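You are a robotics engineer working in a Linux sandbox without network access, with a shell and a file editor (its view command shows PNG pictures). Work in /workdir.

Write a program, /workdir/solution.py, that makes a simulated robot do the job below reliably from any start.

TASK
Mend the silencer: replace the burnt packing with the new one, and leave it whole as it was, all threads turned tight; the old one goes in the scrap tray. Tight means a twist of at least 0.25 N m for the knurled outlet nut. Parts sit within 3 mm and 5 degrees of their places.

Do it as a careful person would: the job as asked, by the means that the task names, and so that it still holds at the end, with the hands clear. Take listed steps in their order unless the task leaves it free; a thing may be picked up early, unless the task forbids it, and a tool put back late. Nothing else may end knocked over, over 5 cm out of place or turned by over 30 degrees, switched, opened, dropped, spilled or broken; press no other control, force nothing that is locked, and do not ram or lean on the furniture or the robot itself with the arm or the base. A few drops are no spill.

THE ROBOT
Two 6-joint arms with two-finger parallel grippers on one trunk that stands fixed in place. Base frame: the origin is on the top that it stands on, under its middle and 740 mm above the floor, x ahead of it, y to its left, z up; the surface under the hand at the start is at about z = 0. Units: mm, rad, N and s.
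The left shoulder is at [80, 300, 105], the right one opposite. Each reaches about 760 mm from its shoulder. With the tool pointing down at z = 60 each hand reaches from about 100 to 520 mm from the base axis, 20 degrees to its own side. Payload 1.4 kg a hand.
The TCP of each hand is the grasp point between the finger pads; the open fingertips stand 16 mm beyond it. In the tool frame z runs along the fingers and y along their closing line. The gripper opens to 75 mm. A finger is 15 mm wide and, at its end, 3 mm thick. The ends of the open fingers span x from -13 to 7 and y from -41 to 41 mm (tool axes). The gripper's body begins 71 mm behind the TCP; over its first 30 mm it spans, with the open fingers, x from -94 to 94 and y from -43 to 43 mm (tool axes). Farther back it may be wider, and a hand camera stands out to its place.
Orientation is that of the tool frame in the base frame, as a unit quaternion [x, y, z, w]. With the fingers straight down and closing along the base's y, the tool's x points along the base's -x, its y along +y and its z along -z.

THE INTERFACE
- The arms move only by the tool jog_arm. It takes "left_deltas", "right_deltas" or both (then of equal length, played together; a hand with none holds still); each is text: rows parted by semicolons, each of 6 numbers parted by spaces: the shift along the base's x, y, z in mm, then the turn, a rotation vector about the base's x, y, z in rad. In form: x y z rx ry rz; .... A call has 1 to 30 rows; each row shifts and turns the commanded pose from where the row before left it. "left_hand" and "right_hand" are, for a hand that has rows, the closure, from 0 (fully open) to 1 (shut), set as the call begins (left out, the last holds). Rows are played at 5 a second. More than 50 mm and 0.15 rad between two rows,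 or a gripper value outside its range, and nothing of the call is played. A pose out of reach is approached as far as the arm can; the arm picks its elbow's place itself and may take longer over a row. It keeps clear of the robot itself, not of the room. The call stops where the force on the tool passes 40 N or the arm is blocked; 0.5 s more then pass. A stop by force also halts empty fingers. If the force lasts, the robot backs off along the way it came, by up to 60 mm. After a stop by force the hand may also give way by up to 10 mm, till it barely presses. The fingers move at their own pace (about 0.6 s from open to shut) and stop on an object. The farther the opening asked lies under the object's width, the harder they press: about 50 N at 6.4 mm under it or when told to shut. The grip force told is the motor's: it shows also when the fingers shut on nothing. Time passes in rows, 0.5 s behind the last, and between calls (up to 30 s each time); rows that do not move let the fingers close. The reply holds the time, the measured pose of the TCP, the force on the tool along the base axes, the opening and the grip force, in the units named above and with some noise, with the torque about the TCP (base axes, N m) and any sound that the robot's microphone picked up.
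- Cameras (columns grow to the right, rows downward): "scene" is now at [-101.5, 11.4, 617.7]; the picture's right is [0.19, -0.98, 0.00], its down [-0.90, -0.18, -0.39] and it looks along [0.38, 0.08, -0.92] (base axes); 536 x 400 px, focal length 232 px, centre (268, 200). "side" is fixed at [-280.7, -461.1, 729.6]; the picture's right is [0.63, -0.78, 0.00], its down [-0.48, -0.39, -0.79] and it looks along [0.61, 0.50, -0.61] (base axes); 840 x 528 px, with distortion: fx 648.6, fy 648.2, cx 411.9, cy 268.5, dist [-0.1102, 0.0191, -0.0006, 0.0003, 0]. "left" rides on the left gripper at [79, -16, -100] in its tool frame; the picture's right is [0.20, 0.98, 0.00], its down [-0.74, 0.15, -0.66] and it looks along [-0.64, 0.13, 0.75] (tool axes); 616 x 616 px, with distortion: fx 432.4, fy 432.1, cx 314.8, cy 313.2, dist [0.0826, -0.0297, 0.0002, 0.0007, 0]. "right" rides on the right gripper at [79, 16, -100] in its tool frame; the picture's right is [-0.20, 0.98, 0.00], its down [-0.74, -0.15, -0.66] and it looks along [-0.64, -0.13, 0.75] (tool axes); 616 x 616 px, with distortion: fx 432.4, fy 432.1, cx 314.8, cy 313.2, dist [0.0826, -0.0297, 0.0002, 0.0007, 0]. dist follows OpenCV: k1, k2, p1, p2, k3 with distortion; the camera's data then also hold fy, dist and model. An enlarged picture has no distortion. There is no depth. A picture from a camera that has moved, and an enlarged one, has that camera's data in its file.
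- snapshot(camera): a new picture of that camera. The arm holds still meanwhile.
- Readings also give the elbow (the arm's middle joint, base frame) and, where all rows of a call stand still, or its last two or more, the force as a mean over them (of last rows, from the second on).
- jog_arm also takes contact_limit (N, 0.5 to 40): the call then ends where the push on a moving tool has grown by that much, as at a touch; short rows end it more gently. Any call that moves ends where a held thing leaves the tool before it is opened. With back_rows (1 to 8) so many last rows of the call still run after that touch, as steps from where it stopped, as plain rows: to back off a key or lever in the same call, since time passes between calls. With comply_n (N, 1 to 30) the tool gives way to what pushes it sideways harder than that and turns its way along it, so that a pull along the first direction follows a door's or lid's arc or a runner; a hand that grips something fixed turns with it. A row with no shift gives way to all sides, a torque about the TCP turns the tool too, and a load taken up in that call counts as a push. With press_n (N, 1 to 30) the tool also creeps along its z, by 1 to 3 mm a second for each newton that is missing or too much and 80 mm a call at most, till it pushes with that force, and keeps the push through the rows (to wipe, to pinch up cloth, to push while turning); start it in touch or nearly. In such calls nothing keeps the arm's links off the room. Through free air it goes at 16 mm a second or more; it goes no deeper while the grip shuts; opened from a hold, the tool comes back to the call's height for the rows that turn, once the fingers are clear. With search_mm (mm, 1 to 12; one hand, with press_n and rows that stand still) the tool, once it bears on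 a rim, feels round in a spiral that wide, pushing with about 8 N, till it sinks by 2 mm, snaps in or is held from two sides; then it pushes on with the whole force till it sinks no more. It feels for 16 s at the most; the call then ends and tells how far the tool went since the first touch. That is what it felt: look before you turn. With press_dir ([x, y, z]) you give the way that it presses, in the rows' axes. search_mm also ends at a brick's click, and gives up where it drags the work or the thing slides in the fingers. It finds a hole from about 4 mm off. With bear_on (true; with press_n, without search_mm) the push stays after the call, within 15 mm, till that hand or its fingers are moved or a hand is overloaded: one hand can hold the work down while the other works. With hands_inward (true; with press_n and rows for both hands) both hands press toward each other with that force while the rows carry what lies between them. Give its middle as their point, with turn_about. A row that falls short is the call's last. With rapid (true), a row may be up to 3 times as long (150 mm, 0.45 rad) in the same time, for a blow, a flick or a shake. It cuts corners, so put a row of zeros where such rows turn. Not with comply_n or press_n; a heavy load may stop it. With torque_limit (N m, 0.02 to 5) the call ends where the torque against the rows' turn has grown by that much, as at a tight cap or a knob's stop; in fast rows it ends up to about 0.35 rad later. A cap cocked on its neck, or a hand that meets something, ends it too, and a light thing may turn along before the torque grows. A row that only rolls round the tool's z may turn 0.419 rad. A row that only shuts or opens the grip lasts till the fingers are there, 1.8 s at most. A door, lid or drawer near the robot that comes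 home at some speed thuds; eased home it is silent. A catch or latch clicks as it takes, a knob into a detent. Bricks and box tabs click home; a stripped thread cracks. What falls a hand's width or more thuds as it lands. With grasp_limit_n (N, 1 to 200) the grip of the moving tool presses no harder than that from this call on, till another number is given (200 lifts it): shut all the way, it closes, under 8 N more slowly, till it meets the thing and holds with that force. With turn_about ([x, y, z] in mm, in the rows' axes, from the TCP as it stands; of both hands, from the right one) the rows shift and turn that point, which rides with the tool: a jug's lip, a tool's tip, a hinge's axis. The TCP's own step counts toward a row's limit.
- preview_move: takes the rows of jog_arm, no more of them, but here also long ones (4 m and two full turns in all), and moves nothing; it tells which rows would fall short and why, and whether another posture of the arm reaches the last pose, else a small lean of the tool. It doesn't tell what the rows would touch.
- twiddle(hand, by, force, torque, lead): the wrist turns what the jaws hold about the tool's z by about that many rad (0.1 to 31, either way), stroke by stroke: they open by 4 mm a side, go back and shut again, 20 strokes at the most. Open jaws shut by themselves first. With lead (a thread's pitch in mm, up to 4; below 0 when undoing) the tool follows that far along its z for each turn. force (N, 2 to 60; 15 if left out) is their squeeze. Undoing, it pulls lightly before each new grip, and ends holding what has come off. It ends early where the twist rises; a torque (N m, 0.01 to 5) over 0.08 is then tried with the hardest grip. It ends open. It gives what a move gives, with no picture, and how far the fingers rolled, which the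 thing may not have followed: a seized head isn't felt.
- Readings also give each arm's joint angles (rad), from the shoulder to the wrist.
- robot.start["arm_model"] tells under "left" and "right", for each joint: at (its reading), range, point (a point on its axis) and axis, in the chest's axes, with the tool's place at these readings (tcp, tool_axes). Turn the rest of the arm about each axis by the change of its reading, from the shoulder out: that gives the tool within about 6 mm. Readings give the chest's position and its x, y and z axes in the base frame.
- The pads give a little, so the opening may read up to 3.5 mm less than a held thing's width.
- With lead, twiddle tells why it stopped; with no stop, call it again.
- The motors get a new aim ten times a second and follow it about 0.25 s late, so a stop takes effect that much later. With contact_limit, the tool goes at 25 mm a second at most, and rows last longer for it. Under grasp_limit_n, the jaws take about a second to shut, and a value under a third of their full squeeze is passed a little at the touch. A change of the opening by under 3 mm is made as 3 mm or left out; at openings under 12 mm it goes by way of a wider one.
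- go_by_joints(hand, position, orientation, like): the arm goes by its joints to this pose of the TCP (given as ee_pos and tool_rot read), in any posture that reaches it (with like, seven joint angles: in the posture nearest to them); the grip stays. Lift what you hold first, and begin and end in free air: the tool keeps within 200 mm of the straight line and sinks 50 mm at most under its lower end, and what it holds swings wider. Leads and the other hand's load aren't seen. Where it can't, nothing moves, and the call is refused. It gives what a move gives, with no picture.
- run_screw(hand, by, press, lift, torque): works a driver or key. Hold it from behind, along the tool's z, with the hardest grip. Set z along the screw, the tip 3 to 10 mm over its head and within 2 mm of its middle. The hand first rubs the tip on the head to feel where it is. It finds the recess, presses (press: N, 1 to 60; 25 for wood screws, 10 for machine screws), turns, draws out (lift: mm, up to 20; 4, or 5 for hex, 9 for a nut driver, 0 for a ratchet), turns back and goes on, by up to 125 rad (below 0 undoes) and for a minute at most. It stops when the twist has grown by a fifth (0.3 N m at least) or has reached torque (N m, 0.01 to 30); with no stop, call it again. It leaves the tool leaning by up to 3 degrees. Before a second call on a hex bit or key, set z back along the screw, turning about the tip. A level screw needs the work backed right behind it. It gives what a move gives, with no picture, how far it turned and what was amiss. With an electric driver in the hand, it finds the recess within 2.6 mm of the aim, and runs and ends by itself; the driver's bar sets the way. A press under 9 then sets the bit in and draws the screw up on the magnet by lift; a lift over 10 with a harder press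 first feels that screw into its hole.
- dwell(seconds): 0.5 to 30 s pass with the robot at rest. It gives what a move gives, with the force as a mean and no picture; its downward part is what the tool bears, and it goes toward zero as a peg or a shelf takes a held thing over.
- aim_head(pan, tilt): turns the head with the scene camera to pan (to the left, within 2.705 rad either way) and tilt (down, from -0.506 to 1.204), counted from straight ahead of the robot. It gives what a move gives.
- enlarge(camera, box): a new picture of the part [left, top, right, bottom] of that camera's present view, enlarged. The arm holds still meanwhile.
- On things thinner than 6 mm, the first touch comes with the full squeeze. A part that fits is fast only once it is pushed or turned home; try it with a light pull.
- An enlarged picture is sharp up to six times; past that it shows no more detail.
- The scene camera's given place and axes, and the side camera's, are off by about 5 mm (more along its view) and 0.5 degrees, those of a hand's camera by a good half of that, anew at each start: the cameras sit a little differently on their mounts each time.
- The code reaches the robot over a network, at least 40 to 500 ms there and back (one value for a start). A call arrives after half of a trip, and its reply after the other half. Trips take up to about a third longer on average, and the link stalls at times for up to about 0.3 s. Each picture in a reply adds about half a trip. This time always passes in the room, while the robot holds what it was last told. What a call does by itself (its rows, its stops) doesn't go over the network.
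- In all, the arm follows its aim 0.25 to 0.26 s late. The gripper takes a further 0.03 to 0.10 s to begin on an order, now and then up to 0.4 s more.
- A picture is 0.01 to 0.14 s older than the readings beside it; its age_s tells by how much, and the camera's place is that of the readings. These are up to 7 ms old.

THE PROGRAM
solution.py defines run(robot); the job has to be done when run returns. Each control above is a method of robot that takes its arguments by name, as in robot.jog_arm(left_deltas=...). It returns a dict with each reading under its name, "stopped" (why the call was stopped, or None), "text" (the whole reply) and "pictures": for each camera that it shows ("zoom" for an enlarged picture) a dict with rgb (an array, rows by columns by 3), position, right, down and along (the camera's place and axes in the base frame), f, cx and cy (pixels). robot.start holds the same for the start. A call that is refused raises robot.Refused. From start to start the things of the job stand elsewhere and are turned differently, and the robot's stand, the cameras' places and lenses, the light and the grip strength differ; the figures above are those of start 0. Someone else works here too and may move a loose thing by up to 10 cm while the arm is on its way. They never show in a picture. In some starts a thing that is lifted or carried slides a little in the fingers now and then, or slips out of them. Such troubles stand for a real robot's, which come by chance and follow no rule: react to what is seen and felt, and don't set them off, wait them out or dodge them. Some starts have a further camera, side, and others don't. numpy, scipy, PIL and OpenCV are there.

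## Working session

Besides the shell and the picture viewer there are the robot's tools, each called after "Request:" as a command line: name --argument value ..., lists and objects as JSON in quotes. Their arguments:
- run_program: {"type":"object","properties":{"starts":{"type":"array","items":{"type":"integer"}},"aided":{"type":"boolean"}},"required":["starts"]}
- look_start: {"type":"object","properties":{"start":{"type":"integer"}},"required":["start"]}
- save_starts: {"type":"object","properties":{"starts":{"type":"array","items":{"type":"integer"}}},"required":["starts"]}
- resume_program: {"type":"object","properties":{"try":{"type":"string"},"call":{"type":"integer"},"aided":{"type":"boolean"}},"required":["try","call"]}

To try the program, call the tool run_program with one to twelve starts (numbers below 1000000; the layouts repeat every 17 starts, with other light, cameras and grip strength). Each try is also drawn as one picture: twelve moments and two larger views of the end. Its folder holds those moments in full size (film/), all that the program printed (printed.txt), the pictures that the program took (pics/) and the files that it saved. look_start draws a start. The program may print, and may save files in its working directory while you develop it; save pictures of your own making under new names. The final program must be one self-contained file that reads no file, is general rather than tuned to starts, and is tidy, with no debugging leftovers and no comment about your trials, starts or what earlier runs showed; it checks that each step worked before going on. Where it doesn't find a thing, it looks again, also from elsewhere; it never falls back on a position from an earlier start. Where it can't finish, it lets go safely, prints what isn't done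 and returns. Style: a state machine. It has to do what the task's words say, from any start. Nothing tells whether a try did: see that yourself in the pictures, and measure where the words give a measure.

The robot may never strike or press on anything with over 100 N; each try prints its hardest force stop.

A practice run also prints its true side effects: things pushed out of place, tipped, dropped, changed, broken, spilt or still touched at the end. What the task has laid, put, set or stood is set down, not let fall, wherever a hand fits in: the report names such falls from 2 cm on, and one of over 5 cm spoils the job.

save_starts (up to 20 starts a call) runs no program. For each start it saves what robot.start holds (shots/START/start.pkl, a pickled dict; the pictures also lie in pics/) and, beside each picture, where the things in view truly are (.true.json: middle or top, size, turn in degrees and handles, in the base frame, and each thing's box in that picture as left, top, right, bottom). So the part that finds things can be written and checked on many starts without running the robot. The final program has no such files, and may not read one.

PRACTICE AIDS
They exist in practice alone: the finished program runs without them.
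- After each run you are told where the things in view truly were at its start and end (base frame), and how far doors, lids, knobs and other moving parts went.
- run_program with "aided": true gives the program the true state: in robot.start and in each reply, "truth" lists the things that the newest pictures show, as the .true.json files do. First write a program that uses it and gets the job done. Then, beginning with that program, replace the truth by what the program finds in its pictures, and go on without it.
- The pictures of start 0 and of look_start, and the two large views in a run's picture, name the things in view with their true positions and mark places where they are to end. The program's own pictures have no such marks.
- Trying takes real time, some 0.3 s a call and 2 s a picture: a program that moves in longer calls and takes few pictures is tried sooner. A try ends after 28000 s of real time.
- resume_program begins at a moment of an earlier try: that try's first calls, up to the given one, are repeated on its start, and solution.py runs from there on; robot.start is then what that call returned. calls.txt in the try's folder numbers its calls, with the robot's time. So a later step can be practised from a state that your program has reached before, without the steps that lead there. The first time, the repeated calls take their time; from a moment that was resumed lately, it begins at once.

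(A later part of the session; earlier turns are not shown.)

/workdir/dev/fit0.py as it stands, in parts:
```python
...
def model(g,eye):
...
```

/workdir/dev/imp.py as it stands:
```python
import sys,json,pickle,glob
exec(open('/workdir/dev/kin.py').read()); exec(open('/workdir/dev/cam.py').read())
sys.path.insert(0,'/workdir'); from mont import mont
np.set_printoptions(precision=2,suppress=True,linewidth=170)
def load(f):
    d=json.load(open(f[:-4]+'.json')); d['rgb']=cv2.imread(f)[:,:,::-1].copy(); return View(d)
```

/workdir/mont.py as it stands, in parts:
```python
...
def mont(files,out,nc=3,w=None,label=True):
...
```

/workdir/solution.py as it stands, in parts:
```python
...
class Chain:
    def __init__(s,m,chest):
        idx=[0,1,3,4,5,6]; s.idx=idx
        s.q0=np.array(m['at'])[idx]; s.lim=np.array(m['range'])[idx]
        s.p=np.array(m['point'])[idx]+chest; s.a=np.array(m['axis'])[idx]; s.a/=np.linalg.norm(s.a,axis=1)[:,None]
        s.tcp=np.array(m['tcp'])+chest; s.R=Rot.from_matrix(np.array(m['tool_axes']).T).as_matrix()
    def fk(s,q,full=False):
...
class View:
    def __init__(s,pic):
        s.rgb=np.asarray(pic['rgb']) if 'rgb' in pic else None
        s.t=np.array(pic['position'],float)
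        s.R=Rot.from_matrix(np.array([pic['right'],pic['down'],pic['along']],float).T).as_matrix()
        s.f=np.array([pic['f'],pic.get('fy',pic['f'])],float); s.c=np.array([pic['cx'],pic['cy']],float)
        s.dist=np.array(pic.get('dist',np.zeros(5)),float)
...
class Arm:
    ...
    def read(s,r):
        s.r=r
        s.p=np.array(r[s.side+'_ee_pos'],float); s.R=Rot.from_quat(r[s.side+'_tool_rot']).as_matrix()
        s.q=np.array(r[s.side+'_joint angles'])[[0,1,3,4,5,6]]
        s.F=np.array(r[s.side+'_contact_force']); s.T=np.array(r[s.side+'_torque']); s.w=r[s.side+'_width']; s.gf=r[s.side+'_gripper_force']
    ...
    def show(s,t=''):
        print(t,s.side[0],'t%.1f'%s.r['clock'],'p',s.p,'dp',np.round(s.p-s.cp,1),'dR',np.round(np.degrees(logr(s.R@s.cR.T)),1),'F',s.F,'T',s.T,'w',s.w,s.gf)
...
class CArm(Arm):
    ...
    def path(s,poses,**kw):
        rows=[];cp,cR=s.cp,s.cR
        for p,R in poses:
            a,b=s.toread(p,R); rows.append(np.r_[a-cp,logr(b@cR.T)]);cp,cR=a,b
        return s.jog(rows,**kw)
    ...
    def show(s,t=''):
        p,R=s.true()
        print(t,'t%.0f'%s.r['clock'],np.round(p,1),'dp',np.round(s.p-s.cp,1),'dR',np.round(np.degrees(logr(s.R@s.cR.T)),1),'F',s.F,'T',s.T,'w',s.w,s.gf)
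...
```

View /workdir/view/a.png

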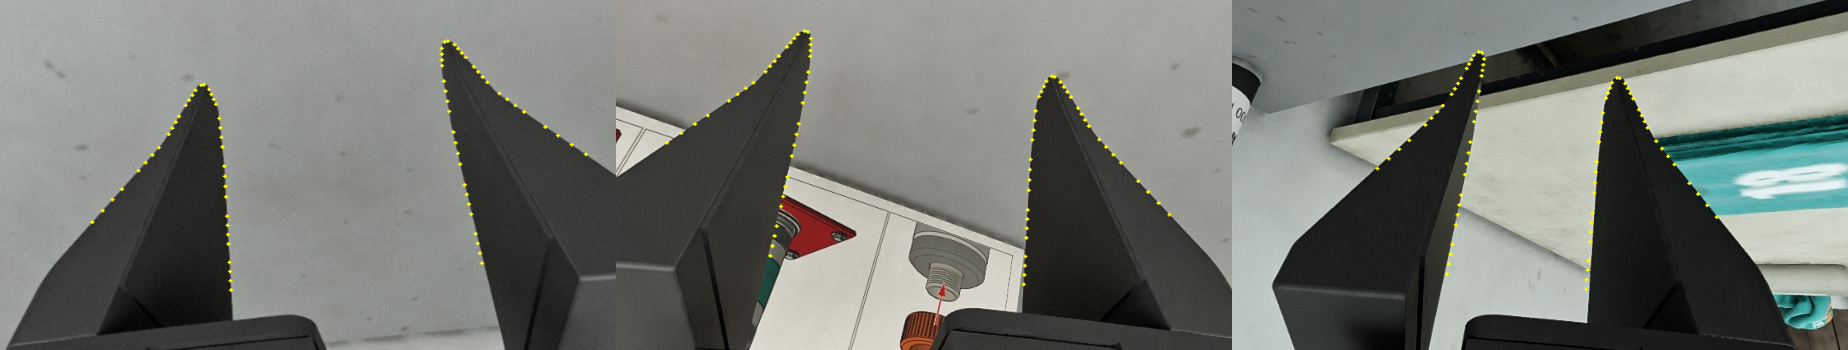

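```bash
mkdir -p /workdir/src; cd /workdir
cat > src/10_geometry.py <<'E'
"""Mend the silencer: swap the burnt packing for the new one and close it up again.

Lengths are mm, angles rad, poses 4 x 4 matrices in the base frame.  Every
thing is found by fitting the edges of its known shape to pictures.  The same
fits, made on the bolted-down fixture, calibrate the arms as the job goes on.
"""
from dataclasses import dataclass, field

import cv2
import numpy as np
from scipy.spatial.transform import Rotation

X, Y, Z = np.eye(3)
DEG = np.pi / 180


class Trouble(Exception):
    """A step did not work; the job looks again and goes on from what it sees."""


# ------------------------------------------------------------------ geometry

def unit(v):
    return v / (np.linalg.norm(v, axis=-1, keepdims=True) + 1e-12)


def shift(offset):
    offset = np.asarray(offset, float)
    pose = np.broadcast_to(np.eye(4), offset.shape[:-1] + (4, 4)).copy()
    pose[..., :3, 3] = offset
    return pose


def turn(vector):
    vector = np.asarray(vector, float)
    pose = shift(np.zeros_like(vector))
    matrices = Rotation.from_rotvec(vector.reshape(-1, 3)).as_matrix()
    pose[..., :3, :3] = matrices.reshape(vector.shape + (3,))
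    return pose


def spin(axis, angle):
    return turn(np.multiply.outer(angle, axis))


def apply(pose, points):
    return points @ np.swapaxes(pose[..., :3, :3], -1, -2) + pose[..., None, :3, 3]


def inverse(pose):
    return np.linalg.inv(pose)


def place(pose):
    return pose[..., :3, 3]


def nudged(pose, step):
    """The pose shifted and turned about its own origin, along the base axes."""
    moved = turn(step[3:]) @ pose
    moved[..., :3, 3] = place(pose) + step[:3]
    return moved


def difference(pose, origin):
    """The step that nudges origin into pose."""
    rotation = Rotation.from_matrix(pose[:3, :3] @ origin[:3, :3].T)
    return np.r_[place(pose) - place(origin), rotation.as_rotvec()]


def between(start, end, count):
    step = difference(end, start)
    return np.array([nudged(start, step * (k + 1) / count) for k in range(count)])


def spread(shifts, turns):
    """Covariance of a pose from standard deviations in mm and degrees."""
    return np.diag(np.r_[np.ones(3) * shifts, np.ones(3) * turns * DEG] ** 2)


def axis_angle(a, b):
    return float(np.arccos(np.clip(a @ b, -1, 1)))


def tool_pose(point, heading, tilt):
    """Fingers down, then swung up by tilt so that they point towards heading."""
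    return shift(point) @ spin(Z, heading) @ spin(Y, np.pi - np.asarray(tilt))


class Chain:
    """Closed-form kinematics of one arm: yaw, three pitches, side swing, roll."""

    def __init__(self, model, chest):
        joints = [0, 1, 3, 4, 5, 6]
        points = np.array(model["point"])[joints] + chest
        axes = np.array(model["axis"])[joints]
        tool_axes = np.array(model["tool_axes"])
        wrist = points[5] + axes[5] * ((points[4] - points[5]) @ axes[5])
        self.foot = points[0] * (X + Y)
        self.shoulder = np.array([np.linalg.norm((points[1] - self.foot)[:2]), 0, points[1, 2]])
        self.links = np.linalg.norm(np.diff([*points[1:4], wrist], axis=0), axis=1)
        self.reach = tool_axes @ (model["tcp"] + chest - wrist) * (X + Z)
        self.limits = np.array(model["range"])[joints]
        self.limits[0] = np.sort(self.limits[0] * axes[0, 2])
        self.limits[4] -= np.pi / 2

    def frames(self, q):
        """Frames of the six joints and, last, of the tool."""
        offsets = [self.foot, self.shoulder, *np.outer(self.links, Z), 0 * Z]
        frame, frames = np.eye(4), []
        for k, axis in enumerate((Z, Y, Y, Y, X, Z)):
            frame = frame @ shift(offsets[k]) @ spin(axis, q[..., k])
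            frames.append(frame)
        return frames + [frame @ shift(self.reach)]

    def pose(self, q):
        return self.frames(q)[-1]

    def joints(self, pose):
        """Joint angles for a tool pose; NaN where it is out of reach."""
        wrist = place(pose @ shift(-self.reach)) - self.foot
        yaw = np.arctan2(wrist[..., 1], wrist[..., 0])
        local = spin(Z, -yaw) @ pose
        pitch = np.pi - np.arctan2(local[..., 0, 2], -local[..., 2, 2])
        swing = -np.arcsin(np.clip(local[..., 1, 2], -1, 1))
        roll = np.arctan2(local[..., 1, 0], local[..., 1, 1])
        upper, fore, last = self.links
        out = np.hypot(wrist[..., 0], wrist[..., 1]) - self.shoulder[0] - last * np.sin(pitch)
        up = wrist[..., 2] - self.shoulder[2] - last * np.cos(pitch)
        cosine = (out ** 2 + up ** 2 - upper ** 2 - fore ** 2) / (2 * upper * fore)
        elbow = np.arccos(np.where(np.abs(cosine) < 1, cosine, np.nan))
        lean = np.arctan2(out, up) - np.arctan2(fore * np.sin(elbow), upper + fore * np.cos(elbow))
        return np.stack([yaw, lean, elbow, pitch - lean - elbow, swing, roll], -1)

    def margin(self, q):
        room = np.minimum(q - self.limits[:, 0], self.limits[:, 1] - q).min(-1)
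        return np.nan_to_num(room, nan=-1.0)

    def gravity(self, q):
        """Rough torque of the arm's weight on each joint, in N m."""
        frames = self.frames(q)
        masses = [(2, 1.2, place(frames[2] @ shift(-Z * self.links[0] / 2))),
                  (3, 1.0, place(frames[3] @ shift(-Z * self.links[1] / 2))),
                  (4, 0.6, place(frames[4])),
                  (6, 0.9, place(frames[6] @ shift([-35, 0, -85])))]
        torque = np.zeros(np.shape(q))
        for k, axis in enumerate((Z, Y, Y, Y, X, Z)):
            for carriers, mass, centre in masses:
                if k < carriers:
                    moment = np.cross(centre - place(frames[k]), -Z) * mass * 9.81e-3
                    torque[..., k] += (moment * (frames[k][..., :3, :3] @ axis)).sum(-1)
        return torque


E
cat > src/20_shapes.py <<'E'
# -------------------------------------------------------------------- shapes

# How the colour changes on crossing an edge into a paint; zero stands for any change.
PAINTS = {"red": (1, -1, 0), "teal": (-1, 1, 0), "orange": (0.9, 0.1, -1),
          "dark": (-0.5, -0.5, -0.5), "pale": (0, 0, 0)}


def edges(points, along, inward, paint):
    """Edge samples as rows of point, tangent, direction into the paint, colour change."""
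    columns = np.broadcast_arrays(points, along, inward, np.array(PAINTS[paint], float))
    return np.hstack(columns).reshape(-1, 12)


def line_edges(start, end, inward, paint, count):
    steps = (np.arange(count)[:, None] + 0.5) / count
    return edges(start + (end - start) * steps, unit(end - start), inward, paint)


def box_distance(points, centre, half):
    outside = np.abs(points - centre) - half
    return np.linalg.norm(np.maximum(outside, 0), axis=-1) + np.minimum(outside.max(-1), 0)


class Lathe:
    """A turned part: (radius, height, paint of the next face) from bottom to top."""

    def __init__(self, *profile):
        self.profile = profile
        self.corners = np.array([corner[:2] for corner in profile], float)
        self.paints = [corner[2] for corner in profile]
        self.faces = np.diff(self.corners, axis=0)
        self.normals = unit(self.faces[:, ::-1] * [1, -1])
        self.radius = self.corners[:, 0].max()
        self.bottom, self.top = self.corners[0, 1], self.corners[-1, 1]

    def distance(self, points):
        radial, height = np.hypot(points[..., 0], points[..., 1]), points[..., 2]
        best = np.full(radial.shape, np.inf)
        for (r0, z0), (r1, z1) in zip(self.corners, self.corners[1:]):
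            if z1 - z0 > 0.01:
                radius = np.interp(height, (z0, z1), (r0, r1))
                beyond = np.maximum(z0 - height, height - z1)
                inside = np.maximum(radial - radius, np.maximum(self.bottom - height, height - self.top))
                outside = np.hypot(np.maximum(radial - radius, 0), np.maximum(beyond, 0))
                best = np.minimum(best, np.where(outside > 0, outside, inside))
        return best

    def points(self):
        around = apply(spin(Z, np.arange(12) * np.pi / 6), X[None])[:, 0]
        heights = np.linspace(self.bottom, self.top, int((self.top - self.bottom) / 18) + 2)
        return np.vstack([around * self.radius + Z * height for height in heights])

    def edges(self, eye):
        return np.vstack([*self.rings(eye), *self.flanks(eye)])

    def rings(self, eye):
        angles = np.arange(36) * np.pi / 18
        out = np.c_[np.cos(angles), np.sin(angles), 0 * angles]
        along = np.cross(Z, out)
        for k in range(1, len(self.faces)):
            points = out * self.corners[k, 0] + Z * self.corners[k, 1]
            sight = unit(eye - points)
            normals = [out * n[0] + Z * n[1] for n in self.normals[k - 1:k + 1]]
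            facing = [(normal * sight).sum(1) for normal in normals]
            paints = self.paints[k - 1:k + 1]
            if self.faces[k - 1] @ self.normals[k] > 0.01:
                for seen in (0, 1):
                    rim = (facing[seen] > 0) & (facing[1 - seen] <= 0)
                    yield edges(points, along, -normals[0] - normals[1], paints[seen])[rim]
            if paints[0] != paints[1]:
                side = int(list(PAINTS).index(paints[1]) < list(PAINTS).index(paints[0]))
                face = unit(self.faces[k - 1 + side]) * (2 * side - 1)
                crease = np.minimum(*facing) > 0.25
                yield edges(points, along, out * face[0] + Z * face[1], paints[side])[crease]

    def flanks(self, eye):
        bearing, away = np.arctan2(eye[1], eye[0]), np.hypot(eye[0], eye[1])
        for k, (corner, face, normal) in enumerate(zip(self.corners, self.faces, self.normals)):
            if face[1] < 5:
                continue
            cosine = (corner[0] + normal[1] / normal[0] * (corner[1] - eye[2])) / max(away, 1e-6)
            if abs(cosine) < 1:
                for angle in bearing + np.arccos(cosine) * np.array([1, -1]):
                    out = np.array([np.cos(angle), np.sin(angle), 0])
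                    start, end = (out * r + Z * z for r, z in self.corners[k:k + 2])
                    yield line_edges(start, end, -out, self.paints[k], int(face[1] / 3))


def slab_edges(eye, half, bottom, top, corner, paint):
    """Outline of a flat rectangular thing seen from above, short of its corners."""
    for out in (X, -X, Y, -Y):
        along = np.cross(Z, out)
        middle = out * (np.abs(out[:2]) @ half)
        near = (eye - middle) @ out > 0
        middle = middle + Z * (bottom if near else top)
        arm = along * (np.abs(along[:2]) @ half - corner)
        yield line_edges(middle - arm, middle + arm, -out + (Z if near else -Z), paint, 16)


class Fixture:
    """The red plate with its bolts, the boss and the threaded core tube."""

    HALF = np.array([49.7, 64.7])
    BOLT = np.array([38.9, 53.9, 6.5])
    CORE_TOP = 131.0
    BOSS = Lathe((0, 5, "pale"), (33, 5, "pale"), (33, 8, "pale"), (29, 8, "pale"), (29, 14, "pale"),
                 (26.5, 14, "pale"), (26.5, 24, "pale"), (0, 24, "pale"))
    CORE = Lathe((0, 24, "pale"), (12, 24, "pale"), (12, 129.5, "pale"), (10.7, CORE_TOP, "pale"),
                 (0, CORE_TOP, "pale"))

    def distance(self, points):
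        plate = box_distance(points, 2.5 * Z, np.r_[self.HALF, 2.5])
        bolts = box_distance(np.abs(points), self.BOLT, np.array([5, 5, 4]))
        return np.minimum.reduce([plate, bolts, self.BOSS.distance(points), self.CORE.distance(points)])

    def edges(self, eye):
        found = [*slab_edges(eye, self.HALF, 2.2, 4.8, 5, "red"), *self.CORE.flanks(eye)]
        angles = np.arange(10) * np.pi / 5
        out = np.c_[np.cos(angles), np.sin(angles), 0 * angles]
        for signs in ([1, 1, 1], [1, -1, 1], [-1, 1, 1], [-1, -1, 1]):
            points = self.BOLT * signs + out * 6.7
            front = (unit(eye - points) * out).sum(1) > -0.2
            found.append(edges(points, np.cross(Z, out), out, "red")[front])
        return np.vstack(found)


class Tray:
    HALF = np.array([65.0, 85.0])
    FLOOR, RIM = 4.0, 35.0

    def distance(self, points):
        solid = box_distance(points, Z * self.RIM / 2, np.r_[self.HALF, self.RIM / 2])
        hollow = box_distance(points, Z * (self.FLOOR + 500), np.r_[self.HALF - 4, 500])
        return np.maximum(solid, -hollow)

    def edges(self, eye):
        return np.vstack(list(slab_edges(eye, self.HALF - 0.5, 2, self.RIM - 0.5, 16, "dark")))


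@dataclass
class Gripper:
    """Fingers, body and camera of a hand, in its tool frame."""

    opening: float
    camera: np.ndarray = None

    # Corners of a finger's pad along its far edge, and of its back along the near edge.
    FAR = np.array([[6.1, 0, 16], [-4.6, 0, 16], [-15.6, 0, 4], [-25.2, 0, -10], [-33.1, 0, -22], [-40.9, 0, -33]])
    NEAR = np.array([[6.1, 2.8, 16], [7.3, 4.4, 2], [6.8, 6.8, -10], [8.5, 10.8, -25], [8.3, 17.5, -40]])
    BODY = np.array([-40.0, 0, -88]), np.array([54.0, 94, 17])

    def finger(self, depth):
        """Far edge and thickness of a finger at this depth along the tool."""
        far = np.interp(depth, [-71, *self.FAR[:0:-1, 2]], [-75, *self.FAR[:0:-1, 0]])
        return far, np.interp(depth, [-55, *self.NEAR[::-1, 2]], [25, *self.NEAR[::-1, 1]])

    def distance(self, points):
        x, y, z = points[..., 0], np.abs(points[..., 1]) - self.opening / 2, points[..., 2]
        far, thick = self.finger(z)
        fingers = np.maximum.reduce([x - 8, far - x, -y, y - thick, z - 16, -71 - z])
        return np.minimum(fingers, box_distance(points, *self.BODY))

    def edges(self, _eye):
        lines = [(a, b, (1, 1, -1)) for a, b in zip(self.FAR, self.FAR[1:])]
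        lines += [(a, b, (-0.3, -1, 0)) for a, b in zip(self.NEAR, self.NEAR[1:])]
        pad = Y * self.opening / 2
        return np.vstack([line_edges((a + pad) * flip, (b + pad) * flip, inward * flip, "dark", 5)
                          for a, b, inward in lines for flip in (X + Y + Z, X - Y + Z)])

    def finger_points(self):
        points = []
        for depth in (16, 6, -5, -17, -30, -44, -58):
            far, thick = self.finger(depth)
            for x in np.linspace(far, 7, int((7 - far) / 16) + 2):
                points += [(x, side * (self.opening / 2 + y), depth) for side in (1, -1) for y in (0, thick)]
        return np.array(points)

    def body_points(self):
        centre, half = self.BODY
        grid = np.stack(np.meshgrid(np.linspace(-1, 1, 6), np.linspace(-1, 1, 9), [-1, 1]), -1).reshape(-1, 3)
        ball = unit(np.stack(np.meshgrid(*[[-1, 0, 1]] * 3), -1).reshape(-1, 3).astype(float))
        return np.vstack([centre + half * grid, self.camera + 28 * ball])


def banded_can():
    heights = (-45, -42, -29.9, -15.8, 15.8, 29.9, 42, 45)
    paints = ("pale", "dark", "pale", "teal", "pale", "dark", "pale", "pale")
    return Lathe((0, -45, "dark"), (27, -45, "pale"), *[(29.05, z, p) for z, p in zip(heights, paints)],
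                 (27, 45, "dark"), (0, 45, "dark"))


def packing(paint):
    return Lathe((0, -35, "dark"), (14.5, -35, paint), (22.7, -35, paint), (25.5, -32, paint),
                 (25.5, 32, paint), (22.7, 35, paint), (14.5, 35, "dark"), (0, 35, "dark"))


NUT = Lathe((0, -8.3, "dark"), (13.3, -8.3, "orange"), (19.8, -8.3, "orange"), (20.4, -7.7, "orange"),
            (20.4, 6.8, "orange"), (19, 8.3, "orange"), (13.3, 8.3, "dark"), (0, 8.3, "dark"))
CAP = Lathe((0, -10, "dark"), (26.5, -10, "dark"), (26.5, -2, "dark"), (28.9, -2, "dark"),
            (28.9, 6, "dark"), (17, 10, "dark"), (0, 10, "dark"))


E
cat > src/30_vision.py <<'E'
# -------------------------------------------------------------------- vision

class View:
    """A picture, white-balanced, with the camera that took it."""

    def __init__(self, picture):
        self.pose = shift(picture["position"])
        axes = np.array([picture["right"], picture["down"], picture["along"]], float).T
        self.pose[:3, :3] = Rotation.from_matrix(axes).as_matrix()
        self.focal = np.array([picture["f"], picture.get("fy", picture["f"])], float)
        self.centre = np.array([picture["cx"], picture["cy"]], float)
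        self.lens = np.array(picture.get("dist", np.zeros(5)), float)
        rgb = np.asarray(picture["rgb"], np.float32)
        self.size = np.array(rgb.shape[1::-1])
        pixels = rgb[::4, ::4].reshape(-1, 3)
        grey = pixels[(np.ptp(pixels, axis=1) < 0.25 * pixels.max(1)) & (pixels.min(1) > 50)]
        cast = np.median(grey / grey.mean(1, keepdims=True), axis=0) if len(grey) > 50 else 1
        self.rgb = cv2.GaussianBlur(rgb / cast, (0, 0), 0.7)

    @property
    def eye(self):
        return place(self.pose)

    def project(self, points):
        local = (points - self.eye) @ self.pose[:3, :3]
        flat = local[..., :2] / np.maximum(local[..., 2:], 1e-3)
        k1, k2, p1, p2, k3 = self.lens
        x, y = flat[..., 0], flat[..., 1]
        r2 = np.minimum(x * x + y * y, 1.5)
        gain = 1 + r2 * (k1 + r2 * (k2 + r2 * k3))
        bent = [x * gain + 2 * p1 * x * y + p2 * (r2 + 2 * x * x),
                y * gain + 2 * p2 * x * y + p1 * (r2 + 2 * y * y)]
        return np.stack(bent, -1) * self.focal + self.centre

    def shows(self, pixels, border=3):
        return ((pixels > border) & (pixels < self.size - 1 - border)).all(-1)

    def scale(self, point):
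        """Pixels per mm at this point."""
        return self.focal[0] / max((point - self.eye) @ self.pose[:3, 2], 40)

    def colours(self, pixels, image=None):
        flat = np.clip(pixels, -50, 3000).reshape(len(pixels), -1, 2).astype(np.float32)
        image = self.rgb if image is None else image
        found = cv2.remap(image, flat, None, cv2.INTER_LINEAR, borderMode=cv2.BORDER_REPLICATE)
        return found.reshape(pixels.shape[:-1] + image.shape[2:])


def clearance(points, solids):
    """Distance from each point to the nearest of the (shape, pose) pairs."""
    nearest = np.full(points.shape[:-1], np.inf)
    for shape, pose in solids:
        nearest = np.minimum(nearest, shape.distance(apply(inverse(pose), points)))
    return nearest


class Outline:
    """The edges of a rigid group of shapes that a view should show."""

    def __init__(self, view, group, pose, screens=(), self_hiding=True):
        own = [(shape, pose @ offset) for shape, offset in group]
        rows = []
        for shape, at in own:
            samples = shape.edges(apply(inverse(at), view.eye[None])[0]).reshape(-1, 4, 3)
            samples[:, :3] = samples[:, :3] @ at[:3, :3].T
            samples[:, 0] += place(at)
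            rows.append(samples)
        samples = np.vstack(rows)
        samples = samples[view.shows(view.project(samples[:, 0]))]
        points = samples[:, 0]
        way = view.eye - points
        steps = np.r_[np.linspace(3, 130, 36), np.linspace(-40, -150, 24)][:, None, None]
        probes = np.where(steps > 0, points, view.eye) + unit(way) * steps
        hidden = (clearance(probes, screens) < 0.5) | (clearance(probes, own if self_hiding else ()) < -1)
        hidden &= np.abs(steps[..., 0]) < np.linalg.norm(way, axis=1) - 1
        self.view, self.pose = view, pose
        self.points, self.along, self.inward, self.hue = samples[~hidden.any(0)].swapaxes(0, 1)
        self.pixels = view.project(self.points)
        self.tangent = unit(view.project(self.points + 0.1 * self.along) - self.pixels)
        normal = self.tangent[:, ::-1] * [1, -1]
        side = ((view.project(self.points + 0.1 * self.inward) - self.pixels) * normal).sum(1)
        self.normal = normal * np.where(side < 0, -1, 1)[:, None]

    def contrast(self, inner, outer):
        """How strongly these colour pairs change in the way that each edge should."""
        change = (inner - outer) / (60 + (inner + outer).mean(-1, keepdims=True) / 2)
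        wanted = (change * self.hue[:, None]).sum(-1)
        return np.where(self.hue.any(1)[:, None], wanted, 0.8 * np.linalg.norm(change, axis=-1))

    def best_shifts(self, reach, count):
        """Shifts across the picture, in mm, under which the edges find most support."""
        scale = self.view.scale(place(self.pose))
        stride = max(2.0, reach * scale / 24)
        line = np.arange(-reach * scale, reach * scale + 1, stride)
        grid = np.stack(np.meshgrid(line, line), -1).reshape(-1, 2)
        soft = cv2.GaussianBlur(self.view.rgb, (0, 0), 0.5 * stride)
        across = self.normal[:, None] * stride
        at = self.pixels[:, None] + grid
        contrast = self.contrast(self.view.colours(at + across, soft), self.view.colours(at - across, soft))
        support = np.tanh(np.maximum(contrast, 0) / 0.25).mean(0)
        for _ in range(count):
            best = grid[support.argmax()]
            support[np.linalg.norm(grid - best, axis=1) < 3 * stride] = -1
            yield self.view.pose[:3, :2] @ best / scale

    def match(self, reach):
        """Offset in pixels of the likeliest edge along each normal, and whether there is one."""
        line = np.arange(-reach - 2, reach + 2.1, 0.5)
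        at = self.pixels[:, None] + self.normal[:, None] * line[:, None]
        colours = sum(self.view.colours(at + self.tangent[:, None] * s) for s in (-1.5, 0, 1.5)) / 3
        contrast, line = self.contrast(colours[:, 4:], colours[:, :-4]), line[2:-2]
        before, peak, after = contrast[:, :-2], contrast[:, 1:-1], contrast[:, 2:]
        strength = np.where((peak >= before) & (peak > after), np.maximum(peak, 0), 0)
        best = (np.sqrt(strength) * np.exp(-(line[1:-1] / reach) ** 2)).argmax(1)
        before, peak, after, strength = (a[np.arange(len(best)), best] for a in (before, peak, after, strength))
        fine = 0.25 * (before - after) / np.minimum(before - 2 * peak + after, -1e-6)
        return line[best + 1] + np.clip(fine, -0.5, 0.5), strength > 0.045

    def slopes(self):
        """How far each edge moves along its normal for each component of a nudge."""
        lever = self.points - place(self.pose)
        motions = [np.broadcast_to(axis, lever.shape) for axis in np.eye(3)]
        motions += [np.cross(axis, lever) for axis in np.eye(3)]
        moved = self.view.project(self.points + 1e-3 * np.array(motions))
        return ((moved - self.pixels) * self.normal).sum(-1).T / 1e-3


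@dataclass
class Fit:
    pose: np.ndarray
    covariance: np.ndarray
    score: float = 0.0  # the share of the expected edges that is there
    count: int = 0


def refine(view, group, start, prior, covariance, screens, reaches):
    """Gauss-Newton on the edges, from start, with a Gaussian belief about the pose."""
    pose, belief = start, np.linalg.inv(covariance)
    fit = Fit(start, covariance)
    for reach in reaches:
        outline = Outline(view, group, pose, screens, not isinstance(group[0][0], Gripper))
        if len(outline.points) < 12:
            return Fit(start, covariance)
        offsets, found = outline.match(reach)
        slopes, error, step = outline.slopes(), difference(pose, prior), np.zeros(6)
        for width in (0.5 * reach, 0.3 * reach, 0.2 * reach, 0.2 * reach):
            misses = offsets - slopes @ step
            weights = found / (1 + (misses / width) ** 2) ** 1.5 / (0.5 * reach) ** 2
            information = (slopes.T * weights) @ slopes + belief
            step = np.linalg.solve(information, (slopes.T * weights) @ offsets - belief @ error)
        pose = nudged(pose, step)
        tolerance = max(1.0, 0.45 * view.scale(place(pose)))
        score = np.mean(found & (np.abs(offsets - slopes @ step) < tolerance))
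        fit = Fit(pose, np.linalg.inv(information), float(score), len(found))
    return fit


def fit_pose(view, group, guesses, covariance, screens=(), reach=0.0):
    """The best fit of a group of shapes that lies within reach of one of the guesses."""
    rough = []
    for guess in guesses:
        outline = Outline(view, group, guess, screens, not isinstance(group[0][0], Gripper))
        if len(outline.points) < 12:
            continue
        shifts = [0 * Z, *outline.best_shifts(reach, 1 if len(guesses) > 2 else 3)] if reach else [0 * Z]
        for offset in shifts[len(guesses) > 2 and bool(reach):]:
            start = shift(offset) @ guess
            rough.append((refine(view, group, start, guess, covariance, screens, (12, 8, 5, 3)), guess))
    rough.sort(key=lambda pair: -pair[0].score)
    fine = [refine(view, group, fit.pose, guess, covariance, screens, (6, 4, 3, 2.5, 2.5))
            for fit, guess in rough[:3]]
    return max(fine, key=lambda fit: fit.score, default=Fit(guesses[0], covariance))


E
cat > dev/env.py <<'E'
import sys,json,pickle,glob,time
for _f in sorted(glob.glob('/workdir/src/*.py')): exec(compile(open(_f).read(),_f,'exec'))
sys.path.insert(0,'/workdir'); from mont import mont
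np.set_printoptions(precision=2,suppress=True,linewidth=170)
def draw(view,group,pose,screens=(),im=None,col=(0,255,255)):
    im=np.clip(view.rgb[:,:,::-1],0,255).astype(np.uint8).copy() if im is None else im
    o=Outline(view,group,pose,screens,not isinstance(group[0][0],Gripper))
    if len(o.points):
        off,ok=o.match(3)
        for u,g in zip(o.pixels,ok&(abs(off)<1.5)): cv2.circle(im,(int(u[0]*16),int(u[1]*16)),18,col if g else (255,0,255),-1,cv2.LINE_AA,4)
    return im
E
cat > /tmp/t1.py <<'E'
exec(open('/workdir/dev/env.py').read())
L,st=pickle.load(open('runs/003_start2/log.pkl','rb'))
for side in ('right','left'):
    ch=Chain(st['arm_model'][side],np.array([0,0,105.]));print(ch.foot,ch.shoulder,ch.links,ch.reach,ch.limits.ravel())
r=L[15][3];T=shift(r['left_ee_pos']);T[:3,:3]=Rotation.from_quat(r['left_tool_rot']).as_matrix();q=ch.joints(T);print(q,r['left_joint angles'],abs(ch.pose(q)-T).max(),ch.gravity(q))
G=[(Fixture(),np.eye(4)),(banded_can(),shift(59*Z)),(CAP,shift(106*Z)),(NUT,shift(124.4*Z))]
ims=[]
for l in L[::4]:
    v=View(l[2]);t=time.time();r=l[3];T=shift(r[l[1]+'_ee_pos']);T[:3,:3]=Rotation.from_quat(r[l[1]+'_tool_rot']).as_matrix()
    S=[(Gripper(75),T)]
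    f=fit_pose(v,G,[shift([290,-50,0])],spread(20,4),S,50);print(place(f.pose),f.score,f.count,np.sqrt(np.diag(f.covariance))*[1,1,1,57,57,57],time.time()-t)
    ims.append(draw(v,G,f.pose,S)[:480,100:520])
mont(ims,'view/a.png',3,560)
E
python3 /tmp/t1.py
```

```text
[  60. -300.    0.] [ 20.   0. 105.] [264.04 252.24  74.03] [ 43.96  -0.   166.29] [-2.58  3.02 -1.54  2.06  0.03  3.05 -1.54  1.54 -1.54  1.54 -2.06  2.06]
[ 60. 300.   0.] [ 20.   0. 105.] [264.07 252.22  73.95] [ 44.05   0.   166.36] [-3.02  2.58 -1.54  2.06  0.03  3.05 -1.54  1.54 -1.54  1.54 -2.06  2.06]
[-0.94  0.27  1.15  1.65  0.04  0.55] [0.937, 0.271, 0.0, 1.389, 1.412, 1.529, -0.55] 8.526512829121202e-14 [ 0.    7.12  6.09  0.06  0.01 -0.  ]
[285.87 -33.42   4.48] 0.7879656160458453 349 [0.25 0.29 0.38 0.14 0.14 0.27] 0.7290806770324707
[287.37 -35.74   7.1 ] 0.7620396600566572 353 [0.25 0.29 0.26 0.16 0.15 0.27] 0.7000494003295898
[291.2  -39.47  10.22] 0.8847457627118644 295 [0.18 0.23 0.14 0.14 0.13 0.24] 0.6076233386993408
[289.88 -72.21  15.29] 0.8126801152737753 347 [0.21 0.3  0.37 0.15 0.12 0.24] 0.704810380935669
[289.24 -70.58  20.19] 0.827683615819209 354 [0.2  0.29 0.21 0.16 0.12 0.25] 0.6901414394378662
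[289.56 -67.63  23.77] 0.8973509933774835 302 [0.17 0.24 0.13 0.16 0.12 0.22] 0.6137340068817139
```

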